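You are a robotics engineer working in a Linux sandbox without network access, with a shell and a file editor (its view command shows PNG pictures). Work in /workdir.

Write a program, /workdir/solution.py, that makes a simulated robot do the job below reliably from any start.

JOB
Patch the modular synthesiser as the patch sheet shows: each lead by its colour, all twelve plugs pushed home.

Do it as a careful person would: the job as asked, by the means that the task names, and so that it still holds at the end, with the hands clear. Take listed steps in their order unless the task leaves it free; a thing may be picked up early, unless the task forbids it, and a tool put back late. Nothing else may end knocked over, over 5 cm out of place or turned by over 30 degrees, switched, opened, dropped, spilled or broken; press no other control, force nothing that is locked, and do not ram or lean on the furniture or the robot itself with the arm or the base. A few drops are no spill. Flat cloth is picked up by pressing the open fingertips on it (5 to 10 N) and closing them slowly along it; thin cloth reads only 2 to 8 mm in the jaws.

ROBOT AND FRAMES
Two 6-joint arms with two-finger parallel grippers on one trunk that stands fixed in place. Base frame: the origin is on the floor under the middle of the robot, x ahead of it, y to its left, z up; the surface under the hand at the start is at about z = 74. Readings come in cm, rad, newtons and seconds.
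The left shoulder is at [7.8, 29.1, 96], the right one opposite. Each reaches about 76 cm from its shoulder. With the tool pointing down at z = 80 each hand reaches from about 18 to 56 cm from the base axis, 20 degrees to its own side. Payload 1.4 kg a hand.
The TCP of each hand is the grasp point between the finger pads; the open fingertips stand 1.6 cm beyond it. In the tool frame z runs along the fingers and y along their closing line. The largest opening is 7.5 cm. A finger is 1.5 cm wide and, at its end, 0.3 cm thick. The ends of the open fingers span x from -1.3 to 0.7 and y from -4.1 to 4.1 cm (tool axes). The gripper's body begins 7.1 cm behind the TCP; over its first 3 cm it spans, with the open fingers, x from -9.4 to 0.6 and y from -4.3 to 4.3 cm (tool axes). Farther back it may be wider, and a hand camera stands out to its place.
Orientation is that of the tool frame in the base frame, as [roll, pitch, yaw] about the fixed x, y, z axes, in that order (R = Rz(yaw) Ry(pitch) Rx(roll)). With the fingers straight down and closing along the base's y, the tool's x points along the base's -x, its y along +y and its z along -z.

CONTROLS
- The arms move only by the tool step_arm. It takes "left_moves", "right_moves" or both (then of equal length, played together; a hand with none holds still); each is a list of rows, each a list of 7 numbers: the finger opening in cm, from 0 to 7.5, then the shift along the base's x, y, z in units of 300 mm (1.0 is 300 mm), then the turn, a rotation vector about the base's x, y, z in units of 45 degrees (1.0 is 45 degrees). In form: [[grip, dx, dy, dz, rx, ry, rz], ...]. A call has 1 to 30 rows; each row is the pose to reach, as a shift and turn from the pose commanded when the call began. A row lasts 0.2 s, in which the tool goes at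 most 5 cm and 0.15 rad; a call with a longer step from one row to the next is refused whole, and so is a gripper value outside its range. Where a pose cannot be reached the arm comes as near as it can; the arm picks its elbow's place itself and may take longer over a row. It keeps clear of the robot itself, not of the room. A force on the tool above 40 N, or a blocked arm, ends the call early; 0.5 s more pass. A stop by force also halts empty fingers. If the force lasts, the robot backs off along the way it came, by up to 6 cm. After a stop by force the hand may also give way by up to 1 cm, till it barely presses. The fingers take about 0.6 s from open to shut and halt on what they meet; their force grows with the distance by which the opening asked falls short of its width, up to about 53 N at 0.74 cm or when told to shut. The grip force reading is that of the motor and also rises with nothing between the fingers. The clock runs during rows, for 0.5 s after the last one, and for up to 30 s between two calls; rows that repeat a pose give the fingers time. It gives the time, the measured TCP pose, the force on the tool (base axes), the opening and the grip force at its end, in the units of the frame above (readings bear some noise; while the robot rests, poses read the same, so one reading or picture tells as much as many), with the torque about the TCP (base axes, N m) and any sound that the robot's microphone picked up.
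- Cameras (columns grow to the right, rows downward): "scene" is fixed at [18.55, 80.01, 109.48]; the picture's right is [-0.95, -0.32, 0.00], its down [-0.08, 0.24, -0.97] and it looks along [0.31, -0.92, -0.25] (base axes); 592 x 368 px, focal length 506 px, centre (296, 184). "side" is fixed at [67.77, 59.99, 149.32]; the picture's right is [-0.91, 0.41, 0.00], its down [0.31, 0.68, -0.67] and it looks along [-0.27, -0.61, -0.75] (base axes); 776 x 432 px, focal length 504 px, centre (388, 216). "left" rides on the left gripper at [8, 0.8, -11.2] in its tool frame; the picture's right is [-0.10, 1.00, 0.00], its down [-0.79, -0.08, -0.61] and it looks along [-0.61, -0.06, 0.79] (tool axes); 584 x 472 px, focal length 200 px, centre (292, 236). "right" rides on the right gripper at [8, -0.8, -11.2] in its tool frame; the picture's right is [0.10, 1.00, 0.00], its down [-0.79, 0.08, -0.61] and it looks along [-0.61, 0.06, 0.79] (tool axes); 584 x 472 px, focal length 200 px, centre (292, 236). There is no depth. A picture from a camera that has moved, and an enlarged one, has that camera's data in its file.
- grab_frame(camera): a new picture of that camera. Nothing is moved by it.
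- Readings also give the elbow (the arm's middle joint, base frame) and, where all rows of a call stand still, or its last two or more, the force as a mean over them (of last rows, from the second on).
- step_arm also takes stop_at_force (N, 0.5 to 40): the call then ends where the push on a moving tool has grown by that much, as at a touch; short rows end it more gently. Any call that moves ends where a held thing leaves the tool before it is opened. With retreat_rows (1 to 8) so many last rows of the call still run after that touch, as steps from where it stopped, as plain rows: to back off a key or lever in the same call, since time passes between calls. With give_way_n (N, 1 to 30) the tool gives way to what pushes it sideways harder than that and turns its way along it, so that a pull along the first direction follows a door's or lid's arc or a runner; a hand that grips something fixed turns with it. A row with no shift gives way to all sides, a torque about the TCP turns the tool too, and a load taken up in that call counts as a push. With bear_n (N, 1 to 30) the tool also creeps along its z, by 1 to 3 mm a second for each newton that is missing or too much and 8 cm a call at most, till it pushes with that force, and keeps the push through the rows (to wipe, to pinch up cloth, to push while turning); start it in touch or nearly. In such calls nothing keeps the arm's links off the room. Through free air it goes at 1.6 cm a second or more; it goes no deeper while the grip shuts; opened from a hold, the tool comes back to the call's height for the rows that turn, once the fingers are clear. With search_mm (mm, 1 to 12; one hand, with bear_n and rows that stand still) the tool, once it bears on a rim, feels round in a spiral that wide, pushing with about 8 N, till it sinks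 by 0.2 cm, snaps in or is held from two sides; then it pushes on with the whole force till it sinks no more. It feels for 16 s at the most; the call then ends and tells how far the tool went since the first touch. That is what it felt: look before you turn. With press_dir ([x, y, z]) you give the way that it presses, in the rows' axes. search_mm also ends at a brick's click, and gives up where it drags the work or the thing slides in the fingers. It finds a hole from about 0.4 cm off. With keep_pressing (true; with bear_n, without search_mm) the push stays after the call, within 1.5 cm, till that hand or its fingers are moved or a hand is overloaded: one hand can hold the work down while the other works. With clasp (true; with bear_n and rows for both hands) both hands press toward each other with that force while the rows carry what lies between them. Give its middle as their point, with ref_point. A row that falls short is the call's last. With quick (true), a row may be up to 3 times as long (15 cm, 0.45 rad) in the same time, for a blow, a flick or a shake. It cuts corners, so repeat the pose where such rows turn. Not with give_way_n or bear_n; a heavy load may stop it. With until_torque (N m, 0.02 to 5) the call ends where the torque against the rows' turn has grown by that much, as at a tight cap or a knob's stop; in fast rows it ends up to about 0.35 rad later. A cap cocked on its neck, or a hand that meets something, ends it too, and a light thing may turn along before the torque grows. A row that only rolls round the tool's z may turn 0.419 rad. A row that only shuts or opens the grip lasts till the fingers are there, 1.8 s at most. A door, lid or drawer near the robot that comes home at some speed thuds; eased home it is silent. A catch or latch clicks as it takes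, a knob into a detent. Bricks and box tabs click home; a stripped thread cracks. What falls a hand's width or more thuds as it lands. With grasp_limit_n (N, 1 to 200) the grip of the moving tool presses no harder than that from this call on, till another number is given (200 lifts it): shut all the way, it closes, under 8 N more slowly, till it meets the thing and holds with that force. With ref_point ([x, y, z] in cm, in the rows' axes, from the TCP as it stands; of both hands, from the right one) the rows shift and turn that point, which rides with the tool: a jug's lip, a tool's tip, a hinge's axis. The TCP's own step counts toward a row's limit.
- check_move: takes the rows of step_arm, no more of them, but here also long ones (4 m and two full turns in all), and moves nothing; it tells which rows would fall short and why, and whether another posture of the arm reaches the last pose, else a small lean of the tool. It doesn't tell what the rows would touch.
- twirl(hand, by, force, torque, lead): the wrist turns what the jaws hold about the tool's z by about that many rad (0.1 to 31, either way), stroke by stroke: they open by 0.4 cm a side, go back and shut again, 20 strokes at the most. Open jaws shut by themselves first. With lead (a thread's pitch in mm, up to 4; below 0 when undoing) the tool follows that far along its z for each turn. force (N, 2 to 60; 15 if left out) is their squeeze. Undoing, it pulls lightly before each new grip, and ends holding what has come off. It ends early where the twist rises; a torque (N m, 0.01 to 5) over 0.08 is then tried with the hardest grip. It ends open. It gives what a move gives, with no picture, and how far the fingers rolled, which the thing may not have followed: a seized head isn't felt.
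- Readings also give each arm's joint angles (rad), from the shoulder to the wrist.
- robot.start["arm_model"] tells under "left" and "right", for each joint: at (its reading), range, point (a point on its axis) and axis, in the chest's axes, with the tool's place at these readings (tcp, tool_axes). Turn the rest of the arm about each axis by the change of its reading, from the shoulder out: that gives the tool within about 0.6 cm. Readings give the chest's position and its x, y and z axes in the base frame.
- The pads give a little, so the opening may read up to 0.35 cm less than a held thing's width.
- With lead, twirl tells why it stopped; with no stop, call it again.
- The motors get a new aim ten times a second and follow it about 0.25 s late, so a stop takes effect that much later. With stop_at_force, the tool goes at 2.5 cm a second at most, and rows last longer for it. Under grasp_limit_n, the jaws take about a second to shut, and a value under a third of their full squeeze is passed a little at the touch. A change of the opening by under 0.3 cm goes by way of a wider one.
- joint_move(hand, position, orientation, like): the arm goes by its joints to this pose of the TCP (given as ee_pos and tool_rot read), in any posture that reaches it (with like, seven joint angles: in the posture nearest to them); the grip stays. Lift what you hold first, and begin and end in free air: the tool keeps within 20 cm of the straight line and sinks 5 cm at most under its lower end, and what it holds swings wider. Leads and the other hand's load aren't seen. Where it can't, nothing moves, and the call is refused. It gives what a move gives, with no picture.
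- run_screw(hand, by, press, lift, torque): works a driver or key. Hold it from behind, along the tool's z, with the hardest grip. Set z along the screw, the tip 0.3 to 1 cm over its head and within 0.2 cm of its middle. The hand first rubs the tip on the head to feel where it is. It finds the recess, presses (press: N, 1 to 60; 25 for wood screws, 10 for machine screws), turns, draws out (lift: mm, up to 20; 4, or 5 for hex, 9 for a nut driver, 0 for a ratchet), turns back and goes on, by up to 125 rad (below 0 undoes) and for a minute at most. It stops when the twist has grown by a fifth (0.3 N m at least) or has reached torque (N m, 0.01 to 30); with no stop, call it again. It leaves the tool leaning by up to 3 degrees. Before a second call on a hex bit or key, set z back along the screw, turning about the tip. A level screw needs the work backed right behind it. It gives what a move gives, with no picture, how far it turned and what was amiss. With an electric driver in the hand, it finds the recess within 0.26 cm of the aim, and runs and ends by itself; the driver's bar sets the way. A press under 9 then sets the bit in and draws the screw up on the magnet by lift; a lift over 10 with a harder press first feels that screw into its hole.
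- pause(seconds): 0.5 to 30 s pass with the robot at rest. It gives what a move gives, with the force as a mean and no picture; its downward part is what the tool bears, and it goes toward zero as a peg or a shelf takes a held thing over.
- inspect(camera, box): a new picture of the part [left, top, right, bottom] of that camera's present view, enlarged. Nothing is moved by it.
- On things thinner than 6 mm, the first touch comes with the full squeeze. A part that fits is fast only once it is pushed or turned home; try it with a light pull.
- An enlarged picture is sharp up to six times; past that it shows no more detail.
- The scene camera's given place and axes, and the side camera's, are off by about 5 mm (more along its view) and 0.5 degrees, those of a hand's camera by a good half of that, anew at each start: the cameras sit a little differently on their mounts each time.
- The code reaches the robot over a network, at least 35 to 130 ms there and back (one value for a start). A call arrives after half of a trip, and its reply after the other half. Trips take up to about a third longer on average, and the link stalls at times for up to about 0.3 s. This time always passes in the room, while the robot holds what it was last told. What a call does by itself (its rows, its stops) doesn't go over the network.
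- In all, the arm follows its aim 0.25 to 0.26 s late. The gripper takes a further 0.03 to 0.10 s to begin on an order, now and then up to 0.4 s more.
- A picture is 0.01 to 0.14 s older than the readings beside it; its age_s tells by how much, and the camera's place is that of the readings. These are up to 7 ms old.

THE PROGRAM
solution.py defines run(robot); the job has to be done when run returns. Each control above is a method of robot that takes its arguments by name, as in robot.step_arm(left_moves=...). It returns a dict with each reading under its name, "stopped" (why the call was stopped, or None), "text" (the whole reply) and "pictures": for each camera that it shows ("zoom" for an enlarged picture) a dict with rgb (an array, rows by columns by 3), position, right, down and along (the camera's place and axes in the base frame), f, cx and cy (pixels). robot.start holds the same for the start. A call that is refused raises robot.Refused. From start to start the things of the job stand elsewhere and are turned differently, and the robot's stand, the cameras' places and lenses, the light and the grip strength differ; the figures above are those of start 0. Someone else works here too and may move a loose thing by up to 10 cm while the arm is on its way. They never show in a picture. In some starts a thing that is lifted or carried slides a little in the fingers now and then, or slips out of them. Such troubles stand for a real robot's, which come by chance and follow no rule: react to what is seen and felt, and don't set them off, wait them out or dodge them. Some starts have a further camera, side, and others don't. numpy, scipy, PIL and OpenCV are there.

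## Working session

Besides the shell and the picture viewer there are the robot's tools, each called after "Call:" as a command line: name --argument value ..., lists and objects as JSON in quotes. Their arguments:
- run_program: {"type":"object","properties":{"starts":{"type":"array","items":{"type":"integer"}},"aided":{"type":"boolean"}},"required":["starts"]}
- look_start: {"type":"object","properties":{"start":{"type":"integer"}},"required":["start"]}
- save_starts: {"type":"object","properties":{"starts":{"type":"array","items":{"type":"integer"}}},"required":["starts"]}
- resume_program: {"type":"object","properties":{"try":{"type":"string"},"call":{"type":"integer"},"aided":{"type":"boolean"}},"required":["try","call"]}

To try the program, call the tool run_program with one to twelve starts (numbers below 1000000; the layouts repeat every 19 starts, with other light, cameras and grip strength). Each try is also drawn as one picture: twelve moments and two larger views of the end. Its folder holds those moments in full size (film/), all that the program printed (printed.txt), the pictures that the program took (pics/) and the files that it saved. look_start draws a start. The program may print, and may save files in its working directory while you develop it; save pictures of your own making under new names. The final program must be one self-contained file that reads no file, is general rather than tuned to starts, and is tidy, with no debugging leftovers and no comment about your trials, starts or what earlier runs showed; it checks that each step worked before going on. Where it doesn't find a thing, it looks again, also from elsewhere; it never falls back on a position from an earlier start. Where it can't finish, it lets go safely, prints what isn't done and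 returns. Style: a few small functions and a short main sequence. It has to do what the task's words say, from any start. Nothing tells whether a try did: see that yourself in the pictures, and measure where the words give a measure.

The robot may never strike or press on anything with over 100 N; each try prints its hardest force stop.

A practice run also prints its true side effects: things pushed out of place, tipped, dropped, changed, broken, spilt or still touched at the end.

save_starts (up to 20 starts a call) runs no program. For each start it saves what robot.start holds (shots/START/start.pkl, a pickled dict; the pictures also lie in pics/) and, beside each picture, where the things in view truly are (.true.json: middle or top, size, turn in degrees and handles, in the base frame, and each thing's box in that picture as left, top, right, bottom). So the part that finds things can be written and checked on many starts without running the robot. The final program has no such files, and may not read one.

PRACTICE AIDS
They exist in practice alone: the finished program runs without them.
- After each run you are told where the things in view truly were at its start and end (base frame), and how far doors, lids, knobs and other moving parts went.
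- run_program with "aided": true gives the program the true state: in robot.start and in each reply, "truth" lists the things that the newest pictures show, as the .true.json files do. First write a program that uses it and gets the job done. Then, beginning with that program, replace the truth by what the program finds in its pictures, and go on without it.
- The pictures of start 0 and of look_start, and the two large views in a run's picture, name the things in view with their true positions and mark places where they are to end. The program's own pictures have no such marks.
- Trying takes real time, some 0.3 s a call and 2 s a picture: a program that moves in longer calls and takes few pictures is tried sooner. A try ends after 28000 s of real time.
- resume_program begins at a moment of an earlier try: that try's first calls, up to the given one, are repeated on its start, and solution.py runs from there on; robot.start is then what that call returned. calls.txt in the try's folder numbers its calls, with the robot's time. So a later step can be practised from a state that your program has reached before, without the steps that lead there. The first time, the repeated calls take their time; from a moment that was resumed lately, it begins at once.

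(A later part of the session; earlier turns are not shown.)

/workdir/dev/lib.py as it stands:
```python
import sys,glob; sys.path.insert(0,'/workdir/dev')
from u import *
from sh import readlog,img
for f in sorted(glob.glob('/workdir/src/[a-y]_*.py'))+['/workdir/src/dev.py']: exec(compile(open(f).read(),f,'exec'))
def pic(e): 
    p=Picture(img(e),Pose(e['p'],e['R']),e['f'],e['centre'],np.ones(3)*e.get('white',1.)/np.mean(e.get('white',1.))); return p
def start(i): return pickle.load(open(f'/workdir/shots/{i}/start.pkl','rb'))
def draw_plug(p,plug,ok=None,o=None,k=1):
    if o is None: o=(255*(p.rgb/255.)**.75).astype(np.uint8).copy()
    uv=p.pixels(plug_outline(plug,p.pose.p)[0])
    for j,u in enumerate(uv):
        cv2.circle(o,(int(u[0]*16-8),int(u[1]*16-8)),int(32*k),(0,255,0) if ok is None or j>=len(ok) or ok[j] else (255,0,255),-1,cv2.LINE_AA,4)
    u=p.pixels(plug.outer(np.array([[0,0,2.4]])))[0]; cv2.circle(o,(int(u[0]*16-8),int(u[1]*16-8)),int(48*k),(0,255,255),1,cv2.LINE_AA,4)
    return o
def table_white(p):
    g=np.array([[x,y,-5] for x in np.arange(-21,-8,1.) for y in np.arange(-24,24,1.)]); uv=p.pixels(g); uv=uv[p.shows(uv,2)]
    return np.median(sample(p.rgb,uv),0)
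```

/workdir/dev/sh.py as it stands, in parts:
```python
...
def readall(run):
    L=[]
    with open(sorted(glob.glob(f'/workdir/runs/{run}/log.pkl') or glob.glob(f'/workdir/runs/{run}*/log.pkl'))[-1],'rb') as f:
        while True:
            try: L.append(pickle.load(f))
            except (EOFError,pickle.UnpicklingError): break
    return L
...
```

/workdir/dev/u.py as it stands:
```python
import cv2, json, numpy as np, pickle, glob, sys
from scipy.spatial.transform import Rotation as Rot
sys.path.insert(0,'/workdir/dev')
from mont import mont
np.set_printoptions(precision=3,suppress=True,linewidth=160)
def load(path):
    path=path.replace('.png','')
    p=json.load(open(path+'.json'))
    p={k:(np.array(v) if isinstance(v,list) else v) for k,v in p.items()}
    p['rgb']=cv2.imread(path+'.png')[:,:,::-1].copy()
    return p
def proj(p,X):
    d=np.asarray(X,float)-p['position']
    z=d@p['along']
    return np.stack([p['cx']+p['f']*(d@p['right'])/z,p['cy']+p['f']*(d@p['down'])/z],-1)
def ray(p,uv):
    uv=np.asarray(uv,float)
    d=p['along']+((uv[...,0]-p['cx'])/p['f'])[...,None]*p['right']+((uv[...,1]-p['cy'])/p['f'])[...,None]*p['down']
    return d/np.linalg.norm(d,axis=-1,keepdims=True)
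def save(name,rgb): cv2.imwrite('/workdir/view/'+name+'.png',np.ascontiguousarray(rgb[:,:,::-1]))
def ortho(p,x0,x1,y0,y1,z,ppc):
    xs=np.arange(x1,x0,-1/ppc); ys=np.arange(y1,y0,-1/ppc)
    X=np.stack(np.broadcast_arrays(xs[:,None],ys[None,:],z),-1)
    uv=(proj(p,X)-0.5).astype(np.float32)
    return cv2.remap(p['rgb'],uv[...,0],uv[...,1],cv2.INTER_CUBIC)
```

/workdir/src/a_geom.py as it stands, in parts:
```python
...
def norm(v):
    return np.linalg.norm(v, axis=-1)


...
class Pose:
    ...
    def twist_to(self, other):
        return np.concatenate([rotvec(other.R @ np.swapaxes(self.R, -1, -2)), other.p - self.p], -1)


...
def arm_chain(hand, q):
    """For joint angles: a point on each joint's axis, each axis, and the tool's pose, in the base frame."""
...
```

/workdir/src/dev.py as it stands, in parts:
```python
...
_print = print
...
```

```bash
cd /workdir && cat > dev/t62.py <<'E'
exec(open('/workdir/dev/lib.py').read())
from sh import readall
out=[]
for d in sorted(glob.glob(f'runs/{sys.argv[1]}*')):
    N=open(d+'/notes.txt').read().split('\n')
    push={l[:7].strip() for l in N if 'CYCLE' in l or 'pushed' in l}
    M=[e for e in readall(d[5:]) if e['kind']=='move']
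    for i,e in enumerate(M):
        if any('%.1f'%m['clock'] in push for m in M[max(i-1,0):i+2]) or e['text']: continue
        t=arm_chain(e['hand'],e['aim'])[2].twist_to(arm_chain(e['hand'],e['q'])[2])
        out.append((norm(t[3:]),norm(t[:3]),d[-2:],e['clock'],e['n'],norm(np.array(e['F']))))
a=np.array([o[:2] for o in out]); _print(len(a),np.percentile(a,[50,90,97,99],axis=0).T)
last=None
for o in out:
    if o[0]+10*o[1]>3.2 and not(last and last[2]==o[2] and o[3]-last[3]<6): _print('%.1f %.2f %s %.0f n%d F%.0f'%o,end='; ')
    if o[0]+10*o[1]>3.2: last=o
E
python3 dev/t62.py 015
```

```text
2525 [[0.7  1.49 2.72 8.92]
 [0.02 0.04 0.07 0.21]]
2.8 0.06 57 312 n3 F5; 3.4 0.09 57 399 n11 F4; 4.9 0.10 57 509 n3 F8; 3.1 0.07 57 515 n4 F6; 3.1 0.06 57 535 n3 F6; 3.4 0.08 58 322 n12 F6; 18.7 0.21 58 462 n11 F2; 2.9 0.03 58 588 n4 F3; 9.7 0.31 59 414 n15 F17; 5.6 0.14 60 286 n14 F6; 10.3 0.31 62 414 n13 F19; 4.8 0.15 66 319 n13 F9; 7.5 0.22 67 400 n19 F18; 2.4 0.08 67 602 n5 F2; 2.6 0.08 67 630 n5 F3; 8.9 0.17 67 663 n8 F15; 9.2 0.26 71 450 n16 F13; 
```

```bash
cd /workdir && ls && wc -l src/*.py && cat src/a_geom.py src/b_pic.py
```

```text
__pycache__
dev
notes.txt
old
pics
runs
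shots
solution.py
src
start0
view
  176 src/a_geom.py
  192 src/b_pic.py
  181 src/b_plug.py
  213 src/c_arm.py
  274 src/d_plan.py
   50 src/dev.py
  143 src/e_find.py
  300 src/f_work.py
 1529 total
"""Patch the modular synthesiser as its patch sheet shows.

Lengths are in cm. Work is planned in the synth frame: the origin lies on the panel in the middle of the rear row
of jacks, x points to the rear, y to the left and z up.
"""
from contextlib import suppress
from dataclasses import dataclass, replace
from itertools import chain

import cv2
import numpy as np
from scipy.spatial.transform import Rotation

X, Y, Z = np.eye(3)
HANDS = ("left", "right")

# The patch: each lead's hue (degrees), length, and two jacks, in an order in which no plug bars the way to a later one.
LEADS = {"red": (1.5, 22, "SEQ PITCH", "OSC PITCH"), "yellow": (49, 28, "ENV GATE", "SEQ GATE"),
         "blue": (223.5, 32, "OSC PULSE", "FILTER IN"), "orange": (24, 22, "FILTER OUT", "AMP IN"),
         "green": (136, 24, "LFO SINE", "FILTER CUTOFF"), "purple": (264, 34, "ENV OUT", "AMP LEVEL")}

# The synthesiser.
MODULES = {"SEQ": ("CLOCK", "PITCH", "GATE"), "OSC": ("PITCH", "PULSE", "SINE"), "ENV": ("GATE", "PEAK", "OUT"),
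           "LFO": ("RESET", "RAMP", "SINE"), "FILTER": ("IN", "OUT", "CUTOFF"), "AMP": ("IN", "OUT", "LEVEL")}
JACKS = {f"{module} {name}": np.array([x, 17.5 - 7 * m + y, 0.0])
         for m, (module, names) in enumerate(MODULES.items())
         for name, (x, y) in zip(names, ((0, 1.75), (0, -1.75), (-3.4, 0)))}
DARK_MODULES = (0, 3)
PANEL_FRONT, PANEL_REAR = -5.52, 7.93
CASE = (-5.8, -22.3, -9), (8.1, 22.3, 0)
TABLE = -5.0
TABLE_HEIGHT = 74.0

# A plug's pose has z along the pin and its origin FACE behind the front face. The profile is the radius by z.
FACE, PIN_LENGTH, PLUG_RADIUS = 1.0, 1.4, 0.6
TIP = (FACE + PIN_LENGTH) * Z
PLUG_PROFILE = ((-2.45, -2.4, -1.62, -1.6, -1.2, FACE), (0.2, 0.265, 0.38, 0.45, 0.6, 0.6))
LOOSE = 0.25  # a plug that stands higher than this above the panel is not home
ROUNDS = 2

# The arms.
SHOULDERS = {"left": np.array([6.0, 30.0, 96.0]), "right": np.array([6.0, -30.0, 96.0])}
SHOULDER_OFFSET, UPPER_ARM, FOREARM, FOREARM_BEND, WRIST_LINK = 2.0, 26.4, 25.225, 0.2402, 7.4
WRIST_TO_TCP = np.array([4.4, 0.0, 16.63])
FINGERTIP = np.array([0.125, 0.0, 1.6])
JOINT_LOW = np.array([-2.5, -1.5, 0.4, -1.51, -1.35, -2.03])
JOINT_HIGH = np.array([2.5, 2.0, 3.02, 1.51, 1.35, 2.03])
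SLACK = np.array([0.005, 0.0135, 0.009, 0.006, 0.008, 0.0065])  # rad by which friction keeps each joint behind its aim
STIFFNESS = np.array([8000, 8000, 8000, 1000, 1000, 1000])  # N cm / rad


# ---------------------------------------------------------------- geometry

def norm(v):
    return np.linalg.norm(v, axis=-1)


def unit(v):
    return v / (norm(v)[..., None] + 1e-12)


def dot(a, b):
    return (a * b).sum(-1)


def heading(angle):
    return np.stack([np.cos(angle), np.sin(angle), 0 * angle], -1)


def turn(rotvec):
    return Rotation.from_rotvec(rotvec).as_matrix()


def rotvec(R):
    return Rotation.from_matrix(R).as_rotvec()


@dataclass
class Pose:
    """A position and three axes (the columns of R), or a stack of such."""
    p: np.ndarray
    R: np.ndarray

    def __matmul__(self, other):
        return Pose(self.p + (self.R @ other.p[..., None])[..., 0], self.R @ other.R)

    def __getitem__(self, index):
        return Pose(self.p[index], self.R[index])

    def inverse(self):
        back = np.swapaxes(self.R, -1, -2)
        return Pose(-(back @ self.p[..., None])[..., 0], back)

    def outer(self, points):
        return points @ np.swapaxes(self.R, -1, -2) + self.p[..., None, :]

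    def inner(self, points):
        return (points - self.p[..., None, :]) @ self.R

    def shifted(self, by):
        p = self.p + by
        return Pose(p, np.broadcast_to(self.R, p.shape + (3,)))

    def twisted(self, twist):
        """Turned about its own position by twist[:3], then shifted by twist[3:]."""
        return Pose(self.p + twist[..., 3:], turn(twist[..., :3]) @ self.R)

    def twist_to(self, other):
        return np.concatenate([rotvec(other.R @ np.swapaxes(self.R, -1, -2)), other.p - self.p], -1)


def pointing(p, z):
    """Poses at p with their z along the given directions."""
    p, z = np.broadcast_arrays(p, unit(z))
    x = unit(np.cross(np.where(abs(z[..., 2:]) < 0.95, Z, X), z))
    return Pose(p, np.stack([x, np.cross(z, x), z], -1))


def aligned(plug, other):
    """The pose `other`, spun about its z to be as like `plug` as can be."""
    a, b = plug.R[:, 2], other.R[:, 2]
    return Pose(other.p, turn(unit(np.cross(a, b)) * np.arctan2(norm(np.cross(a, b)), a @ b)) @ plug.R)


def home_pose(jack):
    return pointing(JACKS[jack] + FACE * Z, -Z)


def joint_angles(hand, tool):
    """The joint angles for tool poses in the base frame. Where one is out of reach, the arm comes out straight."""
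    x, y, z = np.moveaxis(tool.R, -1, 0)
    wrist = tool.p - tool.R @ WRIST_TO_TCP - SHOULDERS[hand]
    swing = np.arctan2(wrist[..., 1], wrist[..., 0])
    out, side = heading(swing), heading(swing + np.pi / 2)
    pitch = np.arctan2(dot(z, out), z[..., 2]) % (2 * np.pi)
    hinge = np.sin(pitch)[..., None] * Z - np.cos(pitch)[..., None] * out
    r = norm(wrist[..., :2]) - SHOULDER_OFFSET - WRIST_LINK * np.sin(pitch)
    h = wrist[..., 2] - WRIST_LINK * np.cos(pitch)
    bend = np.arccos(np.clip((r * r + h * h - UPPER_ARM ** 2 - FOREARM ** 2) / (2 * UPPER_ARM * FOREARM), -1, 1))
    lift = np.arctan2(r, h) - np.arctan2(FOREARM * np.sin(bend), UPPER_ARM + FOREARM * np.cos(bend))
    return np.stack([swing, lift, bend + FOREARM_BEND, pitch - lift - bend - FOREARM_BEND,
                     np.arcsin(np.clip(dot(z, side), -1, 1)), np.arctan2(dot(y, hinge), -dot(x, hinge))], -1)


def joint_margin(q):
    return np.minimum(q - JOINT_LOW, JOINT_HIGH - q).min(-1)


def arm_chain(hand, q):
    """For joint angles: a point on each joint's axis, each axis, and the tool's pose, in the base frame."""
    swing, lift, elbow, nod, yaw, roll = np.moveaxis(q[..., None], -2, 0)
    out, side = heading(swing[..., 0]), heading(swing[..., 0] + np.pi / 2)

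    def link(pitch):
        return np.sin(pitch) * out + np.cos(pitch) * Z

    pitch = lift + elbow + nod
    steps = [SHOULDERS[hand] + 0 * out, SHOULDER_OFFSET * out, UPPER_ARM * link(lift),
             FOREARM * link(lift + elbow - FOREARM_BEND), WRIST_LINK * link(pitch), 0 * out]
    points = np.cumsum(np.stack(steps, -2), -2)
    hinge = link(pitch - np.pi / 2)
    z = np.cos(yaw) * link(pitch) + np.sin(yaw) * side
    x = np.sin(roll) * np.cross(hinge, z) - np.cos(roll) * hinge
    R = np.stack([x, np.cross(z, x), z], -1)
    axes = np.stack([Z + 0 * out, side, side, side, hinge, z], -2)
    return points, axes, Pose(points[..., -1, :] + R @ WRIST_TO_TCP, R)


def box_distance(points, low, high):
    beyond = np.maximum(np.float32(low) - points, points - np.float32(high))
    return norm(np.maximum(beyond, 0)) + np.minimum(beyond.max(-1), 0)


def grid(*axes):
    """Every combination of the values, one a row."""
    return np.stack(np.meshgrid(*axes, indexing="ij"), -1).reshape(-1, len(axes)).astype(float)

# ---------------------------------------------------------------- pictures

@dataclass
class Picture:
    rgb: np.ndarray
    pose: Pose
    f: float
    centre: np.ndarray
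    white: np.ndarray = 1.0

    @staticmethod
    def of(data):
        axes = Rotation.from_matrix(np.stack([data["right"], data["down"], data["along"]], 1)).as_matrix()
        return Picture(np.asarray(data["rgb"]), Pose(np.array(data["position"], float), axes), data["f"],
                       np.array([data["cx"], data["cy"]]))

    @property
    def size(self):
        return np.array(self.rgb.shape[1::-1])

    def pixels(self, points, pose=None):
        seen = (pose or self.pose).inner(points)
        return np.where(seen[..., 2:] > 1, self.centre + self.f * seen[..., :2] / np.maximum(seen[..., 2:], 1), -1e4)

    def rays(self, pixels):
        """The ways from the camera through pixels, each 1 cm deep."""
        return np.concatenate([(pixels - self.centre) / self.f, 1 + 0 * pixels[..., :1]], -1) @ self.pose.R.T

    def scale(self, point):
        """Pixels per cm at a point."""
        return self.f / dot(point - self.pose.p, self.pose.R[:, 2])

    def shows(self, pixels, border=0):
        return ((pixels > border) & (pixels < self.size - border)).all(-1)

    def normals(self, points, tangents, outward):
        """The picture's unit normals to edges that run along `tangents`, on the side of `outward`."""
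        here = self.pixels(points)
        normal = unit((self.pixels(points + 0.01 * tangents) - here)[:, ::-1] * [1, -1])
        return normal * np.sign(dot(self.pixels(points + 0.01 * outward) - here, normal))[:, None]


def sample(image, pixels):
    grid = (pixels.reshape(-1, pixels.shape[-2], 2) - 0.5).astype(np.float32)
    return cv2.remap(image, grid, None, cv2.INTER_LINEAR).reshape(pixels.shape[:-1] + image.shape[2:])


def blur(image, sigma):
    return cv2.GaussianBlur(image, (0, 0), sigma)


def nearest_edge(image, pixels, normals, reach, mask=None):
    """Along each normal, the place of the nearest strong rise of a grey image, and the rise there.

    With a mask, the image is in colour, and any change of it counts where the mask rises.
    """
    steps = np.arange(-reach - 1, reach + 1.1, 0.5)
    places = pixels[:, None] + steps[:, None] * normals[:, None]
    profile = sample(image, places)
    rise, steps, places = profile[:, 2:] - profile[:, :-2], steps[1:-1], places[:, 1:-1]
    if mask is not None:
        inside, outside = (sample(mask, places + gap * normals[:, None]) for gap in (3, -3))
        rise = norm(rise) * np.clip(3 * (inside - outside), 0, 1)
    best = np.clip(np.argmax(rise * np.exp(-0.22 * (steps / reach) ** 2), 1), 1, len(steps) - 2)
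    before, peak, after = (rise[np.arange(len(best)), best + k] for k in (-1, 0, 1))
    is_peak = (peak >= before) & (peak >= after)
    offset = steps[best] + is_peak * 0.25 * (before - after) / np.minimum(before - 2 * peak + after, -1e-6)
    return pixels + offset[:, None] * normals, np.maximum(peak, 0) * is_peak


def robust_fit(errors, x, prior, weights, tolerance):
    """Minimise errors(x), in pixels, with a Gaussian prior about 0; gives x, its covariance and the errors."""
    for _ in range(4):
        e = errors(x + np.vstack([0 * x, 1e-4 * np.eye(len(x))]))
        slope, e = (e[1:] - e[0]).T / 1e-4, e[0]
        w = 4 * weights / (1 + (e / tolerance) ** 2)
        covariance = np.linalg.inv(slope.T @ (slope * w[:, None]) + np.linalg.inv(prior))
        x = x - covariance @ (slope.T @ (w * e) + np.linalg.solve(prior, x))
    return x, covariance, e


def random_search(score, prior, blurs):
    """The offset with the best score(offsets, blur), sought among ever closer samples of a Gaussian prior."""
    rng, x, spread = np.random.default_rng(0), np.zeros(len(prior)), prior
    for k, sigma in enumerate(blurs):
        samples = rng.multivariate_normal(x, spread, 500 if k else 2000)
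        best = samples[np.argsort(-score(samples, sigma))[:25]]
        x = best[:8 if k else 1].mean(0)
        spread = 0.7 * (best - x).T @ (best - x) / len(best) + 0.2 * spread
    return x


# ---------------------------------------------------------------- seeing the panel

def panel_edges():
    """Points on the panel's edges, the direction to the brighter side of each, and its weight (1 for printed circles)."""
    edges = []

    def circle(x, y, radius, sign, count):
        edges.extend([*(np.array([x, y, 0]) + radius * e), *(sign * e), 1.0]
                     for e in heading(np.arange(count) * 2 * np.pi / count))

    for m in range(len(MODULES)):
        y, sign = 17.5 - 7 * m, -1 if m in DARK_MODULES else 1
        for x, dy in ((0, 1.75), (0, -1.75), (-3.4, 0)):
            circle(x, y + dy, 0.22, 1, 8)
            circle(x, y + dy, 0.53, sign, 12)
        for x, dy in ((7.5, 2.71), (7.5, -2.71), (-5.085, 2.71), (-5.085, -2.71)):
            circle(x, y + dy, 0.225, sign, 6)
        if sign > 0:
            edges.extend([PANEL_FRONT, y + dy, 0, *X, 0.7] for dy in np.arange(-3, 3.1, 0.5))
            edges.extend([PANEL_REAR, y + dy, 0, *-X, 0.2] for dy in np.arange(-3, 3.1, 0.5))
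    for y, sign in ((14, -1), (0, 1), (-7, -1), (-21, 1)):
        edges.extend([x, y, 0, *(sign * Y), 0.7] for x in np.arange(-5.2, 7.8, 0.4))
    edges = np.array(edges)
    return edges[:, :3], edges[:, 3:6], edges[:, 6]


def locate_camera(picture, prior):
    """The twist that corrects the picture's pose so that the panel's edges fit, with its covariance; or None."""
    points, brighter, weights = panel_edges()
    keep = picture.shows(picture.pixels(points), 4)
    if keep.sum() < 60:
        return None
    points, brighter, weights = points[keep], brighter[keep], weights[keep]
    normals = picture.normals(points, np.cross(brighter, Z), brighter)
    grey = np.log(picture.rgb.astype(np.float32).mean(2) + 25)

    def pixels(twists):
        return picture.pixels(points, picture.pose.twisted(twists))

    def score(twists, sigma):
        slope = np.dstack(np.gradient(blur(grey, sigma))[::-1]) * np.float32(2.5 * sigma)
        return dot(sample(slope / (norm(slope)[..., None] + 0.25), pixels(twists)), normals) @ weights

    doubt = np.median(pixels(np.random.default_rng(0).multivariate_normal(np.zeros(6), prior, 30)).std(0))
    twist = random_search(score, prior, np.geomspace(max(1.5, doubt / 5), 1.2, 9 if doubt > 6 else 4))
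    smooth = blur(grey, 0.8)
    for reach in (5, 3, 2, 2):
        found, rise = nearest_edge(smooth, pixels(twist), normals, reach)
        usable = (rise > 0.03) & picture.shows(found, 4)
        twist, covariance, errors = robust_fit(lambda t: dot(pixels(t) - found, normals), twist, 4 * prior,
                                               usable * weights * np.minimum(rise / 0.1, 1), reach / 4)
    fitting = usable & (abs(errors) < 0.8)
    circles = weights == 1
    note('panel', int(fitting[circles].sum()), int(circles.sum()), int(fitting[~circles].sum()), int((~circles).sum()), 'doubt %.1f' % doubt, np.degrees(twist[:3]), twist[3:])  # DEV
    if fitting[circles].sum() < max(30, 0.25 * circles.sum()):
        return None
    return twist, covariance



def flat_pose(x, y, yaw):
    return Pose(np.stack([x, y, 0 * x + TABLE_HEIGHT - TABLE], -1), turn(np.multiply.outer(yaw, Z)))


def likely_synth_poses(picture):
    """The poses in the base frame at which the picture best matches the modules' pattern of dark and light."""
    points = grid([-5, -2, 1.5, 7.3], np.arange(-20.1, 21, 1.75), [0])
    pattern = np.where(np.isin((21 - points[:, 1]) // 7, DARK_MODULES), -1.0, 1.0)
    pattern = unit(pattern - pattern.mean())
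    grey = blur(np.log(picture.rgb.astype(np.float32).mean(2) + 25), 1.0)

    def match(places):
        seen = sample(grey, picture.pixels(flat_pose(*places.T).outer(points)))
        seen -= seen.mean(1, keepdims=True)
        return seen @ pattern / (norm(seen) + 1)

    places = grid(np.arange(25, 80, 2), np.arange(-60, 60, 2), np.arange(-1.6, 1.6, 0.08))
    scores = np.concatenate([match(part) for part in np.array_split(places, 20)])
    for _ in range(3):
        rough = places[np.argmax(scores)]
        scores[norm((places - rough) / [6, 6, 0.3]) < 1] = -1
        yield flat_pose(*rough + random_search(lambda by, _: match(rough + by), np.diag([1, 1, 0.04]) ** 2, range(4)))


def placement_doubt(picture):
    """The covariance of a picture's twist while the synth's pose is known only roughly."""
    lever = np.eye(6)
    lever[3:, :3] = np.cross(np.eye(3), picture.pose.p).T
    return lever @ np.diag([0.008, 0.008, 0.02, 0.6, 0.8, 0.6]) ** 2 @ lever.T


def grey_tint(picture):
    """The tint with which the picture shows the grey table and the panel."""
    points = grid(np.arange(-21, 8), np.arange(-21, 22), [0])
    points[points[:, 0] < -6, 2] = TABLE
    pixels = picture.pixels(points)
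    colours = sample(picture.rgb, pixels[picture.shows(pixels)]) + 1.0
    colours = colours[colours.min(1) >= np.median(colours.min(1))]
    return np.median(colours / colours.mean(1, keepdims=True), 0)
```

```bash
cd /workdir && cat src/b_plug.py src/c_arm.py
```

```text
# ---------------------------------------------------------------- seeing plugs

# Where a plug's outline is looked at: six points on the front face, then a pair on the sides at each z.
OUTLINE_Z = np.repeat([0.75, 0.55, 0.35, 0.1, -0.15, -0.4, -0.7, -1.0, -1.4, -1.8, -2.0, -2.25, -2.7, -3.1], 2)
WHOLE = np.ones(6 + len(OUTLINE_Z), bool)
BESIDE_JAWS = np.r_[WHOLE[:6], abs(OUTLINE_Z + 0.5) > 0.8]


@dataclass
class Fit:
    """A plug's pose, the covariance of its twist, and how well each point of its outline fits, from 0 to 1."""
    plug: Pose
    covariance: np.ndarray
    fitting: np.ndarray

    def shows(self, points):
        return self.fitting.sum() >= points and self.fitting[:6].sum() >= 1.8

    def merit(self):
        """How well the outline fits, less for a loose plug that would point up, sink into the ground or float."""
        pin = self.plug.R[:, 2]
        afloat = self.plug.p[2] - ground_under(self.plug.p) - resting_height(pin)
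        return self.fitting.sum() - 10 * max(pin[2], 0) - min(max(-2 * afloat, afloat), 3)


def colour_mask(picture, colour, strict=False):
    """How surely each pixel has a lead's colour, from 0 to 1. A strict mask leaves out wood, a pale orange."""
    hue = LEADS[colour][0]
    hsv = cv2.cvtColor(blur(picture.rgb.astype(np.float32), 0.7) / np.float32(picture.white), cv2.COLOR_RGB2HSV)
    off = abs((hsv[..., 0] - hue + 180) % 360 - 180)
    saturation = hsv[..., 1] * np.interp(hsv[..., 2], (0, 25, 70, 160, 220), (0, 0.8, 0.92, 0.97, 1.3))
    ramp = (0.42, 0.7) if strict and colour == "orange" else (0.28, 0.5) if hue < 60 else (0.22, 0.42)
    mask = np.clip(((11 if hue < 60 else 22) - off) / 4 + 0.5, 0, 1) * np.float32(np.interp(saturation, ramp, (0, 1)))
    highlight = cv2.getStructuringElement(cv2.MORPH_ELLIPSE, (3 + 2 * int(min(picture.f, 1200) / 160),) * 2)
    return np.where(hsv[..., 2] > 110, cv2.morphologyEx(mask, cv2.MORPH_CLOSE, highlight), mask)


def plug_outline(plug, eye):
    """Points on plugs' outlines as seen from `eye`, and the outward way at each."""
    pin, view = plug.R[..., None, :, 2], unit(plug.p - eye)[..., None, :]
    slant, across = dot(pin, view)[..., None], unit(np.cross(pin, view))
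    away, ahead = np.cross(across, pin) * np.sign(slant), unit(pin - slant * view)
    sine, rounding = np.outer([0.52, 0.7, 0.86], [1, -1]).reshape(-1, 1), 0.12
    cosine = np.sqrt(1 - sine ** 2)
    face_out = unit(sine * abs(slant) * across + cosine * ahead)
    face = (FACE - rounding) * pin + (PLUG_RADIUS - rounding) * (sine * across - cosine * away) + rounding * face_out
    z = OUTLINE_Z[:, None]
    radius = np.interp(z, *PLUG_PROFILE)
    taper = (radius - np.interp(z - 0.01, *PLUG_PROFILE)) / 0.01
    cosine = np.minimum(taper * abs(slant) / np.sqrt(1.0001 - slant ** 2), 0.9)
    radial = np.resize([1, -1], z.shape) * np.sqrt(1 - cosine ** 2) * across + cosine * away
    return (plug.p[..., None, :] + np.concatenate([face, z * pin + radius * radial], -2),
            np.concatenate([face_out, unit(radial - taper * pin)], -2))


def outline_contrast(picture, mask, plugs, gap):
    """How much higher the mask is `gap` inside the plugs' outlines than outside, at each point of them."""
    points, outward = plug_outline(plugs, picture.pose.p)
    return sample(mask, picture.pixels(points - gap * outward)) - sample(mask, picture.pixels(points + gap * outward))


def ground_under(points):
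    return np.where(box_distance(points * [1, 1, 0], *CASE) < 0.5, 0, TABLE)


def resting_height(pins):
    """How high above the ground plugs rest with their pins pointing these ways."""
    sine = -pins[..., 2]
    cosine = np.sqrt(1.0001 - sine ** 2)
    return np.maximum(PLUG_RADIUS * cosine + 0.9 * abs(sine), 0.17 * cosine + (FACE + PIN_LENGTH) * sine)


def in_work_area(points):
    return ((points > [-32, -36, TABLE - 3]) & (points < [24, 36, 8])).all(-1)


def guess_plugs(picture, colour):
    """Rough poses of what may be plugs, the likeliest first. They are sought where the colour is thickest."""
    mask, eye = colour_mask(picture, colour, strict=True), picture.pose.p
    thickness = blur(cv2.distanceTransform(np.uint8(mask > 0.6), cv2.DIST_L2, 5), 1.0)
    peaks = (thickness > picture.f / 170) & (thickness >= cv2.dilate(thickness, np.ones((9, 9), np.uint8)))
    pins = unit(heading(np.arange(24) * np.pi / 12) - np.array([0, 0.4, 1, 2.5])[:, None, None] * Z).reshape(-1, 3)
    soft, found = blur(mask, max(0.6, picture.f / 300)), []
    for ray, half_width in zip(picture.rays(np.argwhere(peaks)[:, ::-1] + 0.5), thickness[peaks]):
        by_size = PLUG_RADIUS * picture.f / (half_width + 0.7)
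        depths = (np.array([[TABLE], [0]]) + resting_height(pins) - eye[2]) / min(ray[2], -1e-3)
        depths = np.vstack([depths, by_size + 0 * depths[0]])[..., None] + np.zeros(3)
        places = eye + depths[..., None] * ray + np.array([-0.3, 0.2, 0.7])[:, None] * pins[:, None]
        some = in_work_area(places) & (abs(np.log(np.maximum(depths, 1) / by_size)) < 0.4)
        if some.any():
            plugs = pointing(places[some], np.broadcast_to(pins[:, None], places.shape)[some])
            contrast = outline_contrast(picture, soft, plugs, 0.22)
            parts = np.stack([part.mean(1) for part in np.split(contrast, [6, 22], 1)])
            afloat = abs(plugs.p[:, 2] - ground_under(plugs.p) - resting_height(plugs.R[..., 2]))
            end_on = abs(plugs.R[..., 2] @ unit(ray)) > 0.88
            scores = (parts.sum(0) + parts.min(0)) / 4 - 0.03 * afloat - end_on
            found.append((scores.max(), plugs[np.argmax(scores)]))
    guesses = []
    for score, plug in sorted(found, key=lambda item: -item[0]):
        if score > 0.42 and all(norm(np.cross(plug.p - other.p, unit(plug.p - eye))) > 2 for other in guesses):
            guesses.append(plug)
            plug.score = score  # DEV
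            note('guess %s %.2f' % (colour, score), plug.p, plug.R[:, 2])  # DEV
    return guesses


def snap_outline(picture, mask, guess, prior, visible, twist):
    """Draw a plug's outline, from `twist` of a guess on, to the edges of the masked colour."""
    smooth, scale = blur(picture.rgb.astype(np.float32), 0.8), picture.scale(guess.p)
    slop = 0.5 + 0.02 * scale

    def pixels(twists):
        return picture.pixels(plug_outline(guess.twisted(twists), picture.pose.p)[0])

    for reach in np.maximum(2, np.round(np.array([0.3, 0.15, 0.07, 0.04]) * scale)):
        points, outward = plug_outline(guess.twisted(twist), picture.pose.p)
        inward = unit(picture.pixels(points - 0.01 * outward) - picture.pixels(points))
        found, rise = nearest_edge(smooth, picture.pixels(points), inward, reach, mask)
        usable = visible & (rise > 3) & picture.shows(found, 3)
        twist, covariance, errors = robust_fit(lambda t: dot(pixels(t) - found, inward), twist, prior,
                                               usable * 0.15, max(slop, reach / 4))
    return Fit(guess.twisted(twist), covariance, usable * np.exp(-0.5 * (errors / slop) ** 2))


def fit_plug(picture, colour, guess, prior, visible=WHOLE):
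    """Fit a plug's outline near a guess whose twist has the covariance `prior`."""
    mask, scale, inverse = colour_mask(picture, colour), picture.scale(guess.p), np.linalg.inv(prior)

    def score(twists, sigma):
        contrast = outline_contrast(picture, blur(mask, max(sigma * scale, 0.7)), guess.twisted(twists), 1.3 * sigma)
        return contrast @ np.where(visible, 1, 0.3) + contrast[:, :6].sum(1) - 0.2 * dot(twists @ inverse, twists)

    fit = snap_outline(picture, mask, guess, prior, visible, random_search(score, prior, np.geomspace(0.2, 0.07, 5)))
    fitlog(picture, colour, guess, prior, fit)  # DEV
    return fit


def fit_loose_plug(picture, colour, guess, doubt, earlier=None):
    """Fit a plug at whichever slant to the view suits best.

    One that lies flat, within `doubt` of the ground, is preferred, and so is one that points as it did `earlier`.
    """
    eye, mask = picture.pose.p, colour_mask(picture, colour)
    first = fit_plug(picture, colour, guess, spread(0.2, 0.3, 1.5, guess.p - eye))
    view, pin = unit(first.plug.p - eye), first.plug.R[:, 2]
    ahead, face = unit(pin - (pin @ view) * view), first.plug.p + FACE * pin
    fits = [(0, first)]
    for slant in np.radians([-50, -22, 22, 50]):
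        pin = np.cos(slant) * ahead + np.sin(slant) * view
        fit = snap_outline(picture, mask, pointing(face - FACE * pin, pin), spread(0.25, 0.3, 2, view), WHOLE, np.zeros(6))
        fits.append((0, fit))
    if earlier and earlier.R[:, 2] @ pin > 0:
        same = pointing(face - FACE * earlier.R[:, 2], earlier.R[:, 2])
        fits.append((1.5, snap_outline(picture, mask, same, spread(0.04, 0.3, 2, view), WHOLE, np.zeros(6))))
    for ground in (TABLE, 0):
        pin = unit(ahead - ahead[2] / min(view[2], -0.05) * view)
        flat = pointing(face + (ground + PLUG_RADIUS - face[2]) / min(view[2], -0.05) * view - FACE * pin, pin)
        if norm(flat.p - first.plug.p) < 6 and ground_under(flat.p) == ground:
            fit = snap_outline(picture, mask, flat, np.diag([0.015, 0.015, 0.3, 2, 2, doubt]) ** 2, WHOLE, np.zeros(6))
            fits.append((4 - abs(fit.plug.R[2, 2]) / 0.05 - abs(fit.plug.p[2] - flat.p[2]) / (2 * doubt), fit))
    note('   starts', ' '.join('%.0f(%.2f,%.1f)' % (m + f.merit(), f.plug.R[2, 2], f.plug.p[2]) for m, f in fits))  # DEV
    best = max(fits, key=lambda item: item[0] + item[1].merit())[1]
    fitlog(picture, colour, guess, None, best)  # DEV
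    return best


def spread(angle, shift, depth=0.0, view=Z):
    """A twist's covariance: `angle` and `shift` every way, and `depth` more along `view`."""
    covariance = np.diag([angle] * 3 + [shift] * 3) ** 2
    covariance[3:, 3:] += depth ** 2 * np.outer(unit(view), unit(view))
    return covariance


def held_spread(tool, plug):
    """The covariance of a held plug's twist: it may have slid and turned between the jaws, but hardly across them."""
    closing = tool.R[:, 1]
    covariance = spread(0.025, 0.25, 0.25, plug.R[:, 2])
    covariance[:3, :3] += 0.13 ** 2 * np.outer(closing, closing)
    return covariance


# ---------------------------------------------------------------- the arms

class Trouble(Exception):
    """A step did not work."""


def gravity_torques(points, axes, tool):
    """Roughly what the arm's weight puts on its second to fifth joint, in N m."""
    masses = ((1.4, points[..., 1:3, :].mean(-2), 2), (1.0, points[..., 2:4, :].mean(-2), 3),
              (0.9, points[..., 4, :], 4), (0.7, tool.p - 7 * tool.R[..., 2], 6))
    return np.stack([sum(0.098 * kg * dot(axes[..., j, :], np.cross(Z, centre - points[..., j, :]))
                         for kg, centre, link in masses if link > j) for j in range(1, 5)], -1)


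class Arm:
    """One arm, moved in the synth frame.

    The motors' readings are off by joint offsets, sag and a shift, and the camera sits askew on its mount. A Kalman
    filter learns these errors from each picture of the panel; its last six values take what is left, and fade as the
    arm moves.
    """
    OFFSETS, SAG, SHIFT, MOUNT, REST = slice(0, 6), slice(6, 10), slice(10, 13), slice(13, 19), slice(19, 25)
    PRIOR = np.repeat([0.04, 0.002, 0.01, 1.2, 0.006, 0.25, 0.004, 0.12], [6, 3, 1, 3, 3, 3, 3, 3])

    def __init__(self, rig, hand):
        self.rig, self.hand = rig, hand
        self.lens = Picture.of(rig.robot.start["pictures"][hand])
        self.mount = self.reading().inverse() @ self.lens.pose
        self.errors, self.doubt = np.zeros(len(self.PRIOR)), np.diag(self.PRIOR ** 2)
        self.aim, self.slack = self.joints(), SLACK.copy()
        self.opening, self.looks, self.grip = 7.5, 0, None

    def reading(self):
        return Pose(np.array(self.rig.state[f"{self.hand}_ee_pos"]),
                    Rotation.from_euler("xyz", self.rig.state[f"{self.hand}_tool_rot"]).as_matrix())

    def joints(self):
        return joint_angles(self.hand, self.reading())

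    def width(self):
        return self.rig.state[f"{self.hand}_gripper_width"]

    def joint_errors(self, q):
        sag = self.errors[self.SAG] * gravity_torques(*arm_chain(self.hand, q))
        return self.errors[self.OFFSETS] + sag @ np.eye(6)[1:5]

    def tool_error(self):
        return self.errors[self.REST] + np.r_[0, 0, 0, self.errors[self.SHIFT]]

    def pose(self, q=None):
        """The tool's true pose at these joint readings (by default the present ones)."""
        q = self.joints() if q is None else q
        return self.rig.synth.inverse() @ arm_chain(self.hand, q + self.joint_errors(q))[2].twisted(self.tool_error())

    def joints_for(self, tool):
        """What the joints read when the tool truly is at these poses."""
        q = joint_angles(self.hand, (self.rig.synth @ tool).twisted(-self.tool_error()))
        return q - self.joint_errors(q - self.errors[self.OFFSETS])

    def camera(self, tool=None):
        return (tool or self.pose()) @ self.mount.twisted(self.errors[self.MOUNT])

    def error_slopes(self):
        """How each error twists the camera."""
        q = self.joints()
        points, axes, tool = arm_chain(self.hand, q + self.joint_errors(q))
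        lens = (tool @ self.mount).p
        joints = np.hstack([axes, np.cross(axes, lens - points)]).T
        rest = np.eye(6)
        rest[3:, :3] = np.cross(np.eye(3), lens - tool.p).T
        slopes = [joints, joints[:, 1:5] * gravity_torques(points, axes, tool), np.eye(6)[:, 3:],
                  np.kron(np.eye(2), tool.R), rest]
        return np.kron(np.eye(2), self.rig.synth.R.T) @ np.hstack(slopes)

    def camera_doubt(self):
        """The covariance of the camera's twist."""
        slopes = self.error_slopes()
        return slopes @ self.doubt @ slopes.T

    def zoom(self, at=None, radius=None):
        picture = self.rig.photograph(self.hand, replace(self.lens, pose=self.camera()), at, radius)
        relog(replace(picture, pose=self.camera()), '')  # DEV
        return replace(picture, pose=self.camera())

    def look(self):
        """A picture, and whether the panel was found in it; the arm's errors are learnt from that."""
        picture, slopes, expected = self.zoom(), self.error_slopes(), self.camera_doubt()
        found = picture.pose.p[2] > 2.5 and locate_camera(picture, expected + spread(0.002, 0.05))
        if found:
            gain = self.doubt @ slopes.T @ np.linalg.inv(expected + 4 * found[1] + 1e-8 * np.eye(6))
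            self.errors += gain @ found[0]
            self.doubt -= gain @ slopes @ self.doubt
            self.doubt = (self.doubt + self.doubt.T) / 2
            self.looks += 1
            picture.pose = self.camera()
        if found and picture.pose.p[2] > 15:
            picture.white = self.lens.white = grey_tint(picture)
        relog(picture, 'located' if found else 'UNLOCATED')  # DEV
        return picture, bool(found)

    def play(self, rows, opening=None, **options):
        """Play rows of joint angles; tells why the call was stopped, if it was."""
        self.opening = self.opening if opening is None else opening
        twists = arm_chain(self.hand, self.aim)[2].twist_to(arm_chain(self.hand, np.array(rows))[2])
        moves = np.column_stack([np.full(len(rows), self.opening), twists[:, 3:] / 30, twists[:, :3] / (np.pi / 4)])
        before = self.reading()
        self.rig.state = self.rig.robot.step_arm(**{f"{self.hand}_moves": moves.tolist()}, **options)
        stopped = self.rig.state["stopped"]
        self.rig.snaps += "snap" in str(self.rig.state.get("heard"))
        self.aim = self.joints() if stopped else rows[-1]
        moved = before.twist_to(self.reading())
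        fade = np.ones(len(self.PRIOR))
        fade[self.REST] = np.exp(-norm(moved[:3]) / 0.8 - norm(moved[3:]) / 20 - 0.01)
        self.errors *= fade
        self.doubt = self.doubt * np.outer(fade, fade) + np.diag((1 - fade ** 2) * self.PRIOR ** 2)
        played(self, len(rows))  # DEV
        return stopped

    def steer(self, aims, speed=4.0, hold=0, **options):
        """Lead the aim through these joint angles, by `speed` cm a row at most, and keep it for `hold` rows."""
        aims = np.vstack([self.aim, aims])
        fine = np.vstack([np.linspace(a, b, 10, endpoint=False) for a, b in zip(aims, aims[1:])] + [aims[-1]])
        tools = arm_chain(self.hand, fine)[2]
        steps = tools[:-1].twist_to(tools[1:])
        times = np.r_[0, np.cumsum(np.maximum(norm(steps[:, :3]) / 0.135, norm(steps[:, 3:]) / speed) + 1e-6)]
        ticks = np.r_[np.linspace(0, times[-1], int(np.ceil(times[-1])) + 1)[1:], [times[-1]] * hold]
        rows = np.column_stack([np.interp(ticks, times, angles) for angles in fine.T])
        for part in np.array_split(rows, (len(rows) + 19) // 20):
            stopped = self.play(part, **options)
            if stopped:
                return stopped
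        return None

    def leading(self, path):
        """Aims for a path of joint angles: each ahead of its joint by what the friction holds that back."""
        path = np.vstack([self.joints(), path])
        ahead = [np.clip(self.aim - path[0], -self.slack, self.slack)]
        for move in np.diff(path, axis=0):
            ahead.append(np.where(abs(move) > 0.0015, self.slack * np.sign(move), ahead[-1]))
        return (path + ahead)[1:]

    def follow(self, path, speed=4.0, hold=1):
        """Go through joint angles. From how far the arm then falls short, its load and friction are learnt."""
        aims = self.leading(path)
        if self.steer(aims, speed, hold):
            raise Trouble(f"the {self.hand} arm was stopped on its way")
        if (abs(path[-1] - self.joints()) > SLACK + 0.006).any():
            note('  rest', 1e3 * (path[-1] - self.joints()))  # DEV
            self.play([self.aim])
        short = path[-1] - self.joints()
        self.aim = self.aim - 0.65 * short
        self.slack += 0.15 * np.clip(short, -0.004, 0.004) * np.sign(aims[-1] - path[-1])
        self.slack = np.clip(self.slack, 0.4 * SLACK, 1.6 * SLACK)
        note('   short', 1e3 * short, 'slack', 1e3 * self.slack)  # DEV

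    def move(self, goal, speed=2.0, hold=1):
        """Go straight to a pose."""
        start = self.pose()
        twist = start.twist_to(goal)
        shares = np.linspace(0, 1, 2 + int(norm(twist[3:]) / 2.5 + norm(twist[:3]) / 0.2))[1:]
        self.follow(np.clip(self.joints_for(start.twisted(np.outer(shares, twist))), JOINT_LOW, JOINT_HIGH), speed, hold)

    def settle(self, goal, tolerance, tries):
        """Go to a nearby pose, again and again until the fingertips rest within `tolerance` of their place."""
        for k in range(tries):
            self.move(goal, speed=1.5)
            miss = (self.pose().outer(FINGERTIP[None]) - goal.outer(FINGERTIP[None]))[0]
            note('settle', k, -miss, np.degrees(self.pose().twist_to(goal)[:3]))  # DEV
            if norm(miss * [1, 1, 0.6]) < tolerance:
                break

    def pushing_aim(self, tool, force):
        """The aim with which the soft joints hold the tool at a pose while it pushes down with `force`."""
        q = self.joints_for(tool)
        points, axes, at = arm_chain(self.hand, q)
        return q - force * np.cross(axes, at.outer(FINGERTIP[None]) - points)[..., 2] / STIFFNESS

    def set_opening(self, opening):
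        self.play([self.aim], opening)
        return self.width()


class Rig:
    """The robot, its last readings, and what is known of the synth."""

    def __init__(self, robot):
        self.robot, self.state = robot, robot.start
        self.synth = None  # its pose in the base frame
        self.fixed = None  # the name of the fixed camera that found it, and its view
        self.seated = {}  # jack: the colour of the plug in it
        self.arms = [Arm(self, hand) for hand in HANDS]
        self.busy = None  # the arm that is over the table
        self.clutter = np.zeros((0, 3))  # places on the table where leads lie
        self.snaps = self.failures = 0
        self.random = np.random.default_rng(0)

    def jacks_of(self, colour):
        return [jack for jack, held in self.seated.items() if held == colour]

    def photograph(self, camera, view, at=None, radius=None):
        """A picture from a camera whose whole `view` is known, enlarged to show `radius` around the point `at`."""
        if at is None:
            reply = self.robot.grab_frame(camera=camera)
        else:
            half = view.size * np.clip(radius * view.scale(at) / view.size.min(), 1 / 12, 1 / 2)
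            middle = np.clip(view.pixels(at[None])[0], half, view.size - half)
            box = [int(round(edge)) for edge in (*(middle - half), *(middle + half))]
            reply = self.robot.inspect(camera=camera, box=box)
        data = reply["pictures"][camera if at is None else "zoom"]
        tapped(reply); keep(camera, replace(Picture.of(data), pose=view.pose, white=view.white))  # DEV
        return replace(Picture.of(data), pose=view.pose, white=view.white)
```

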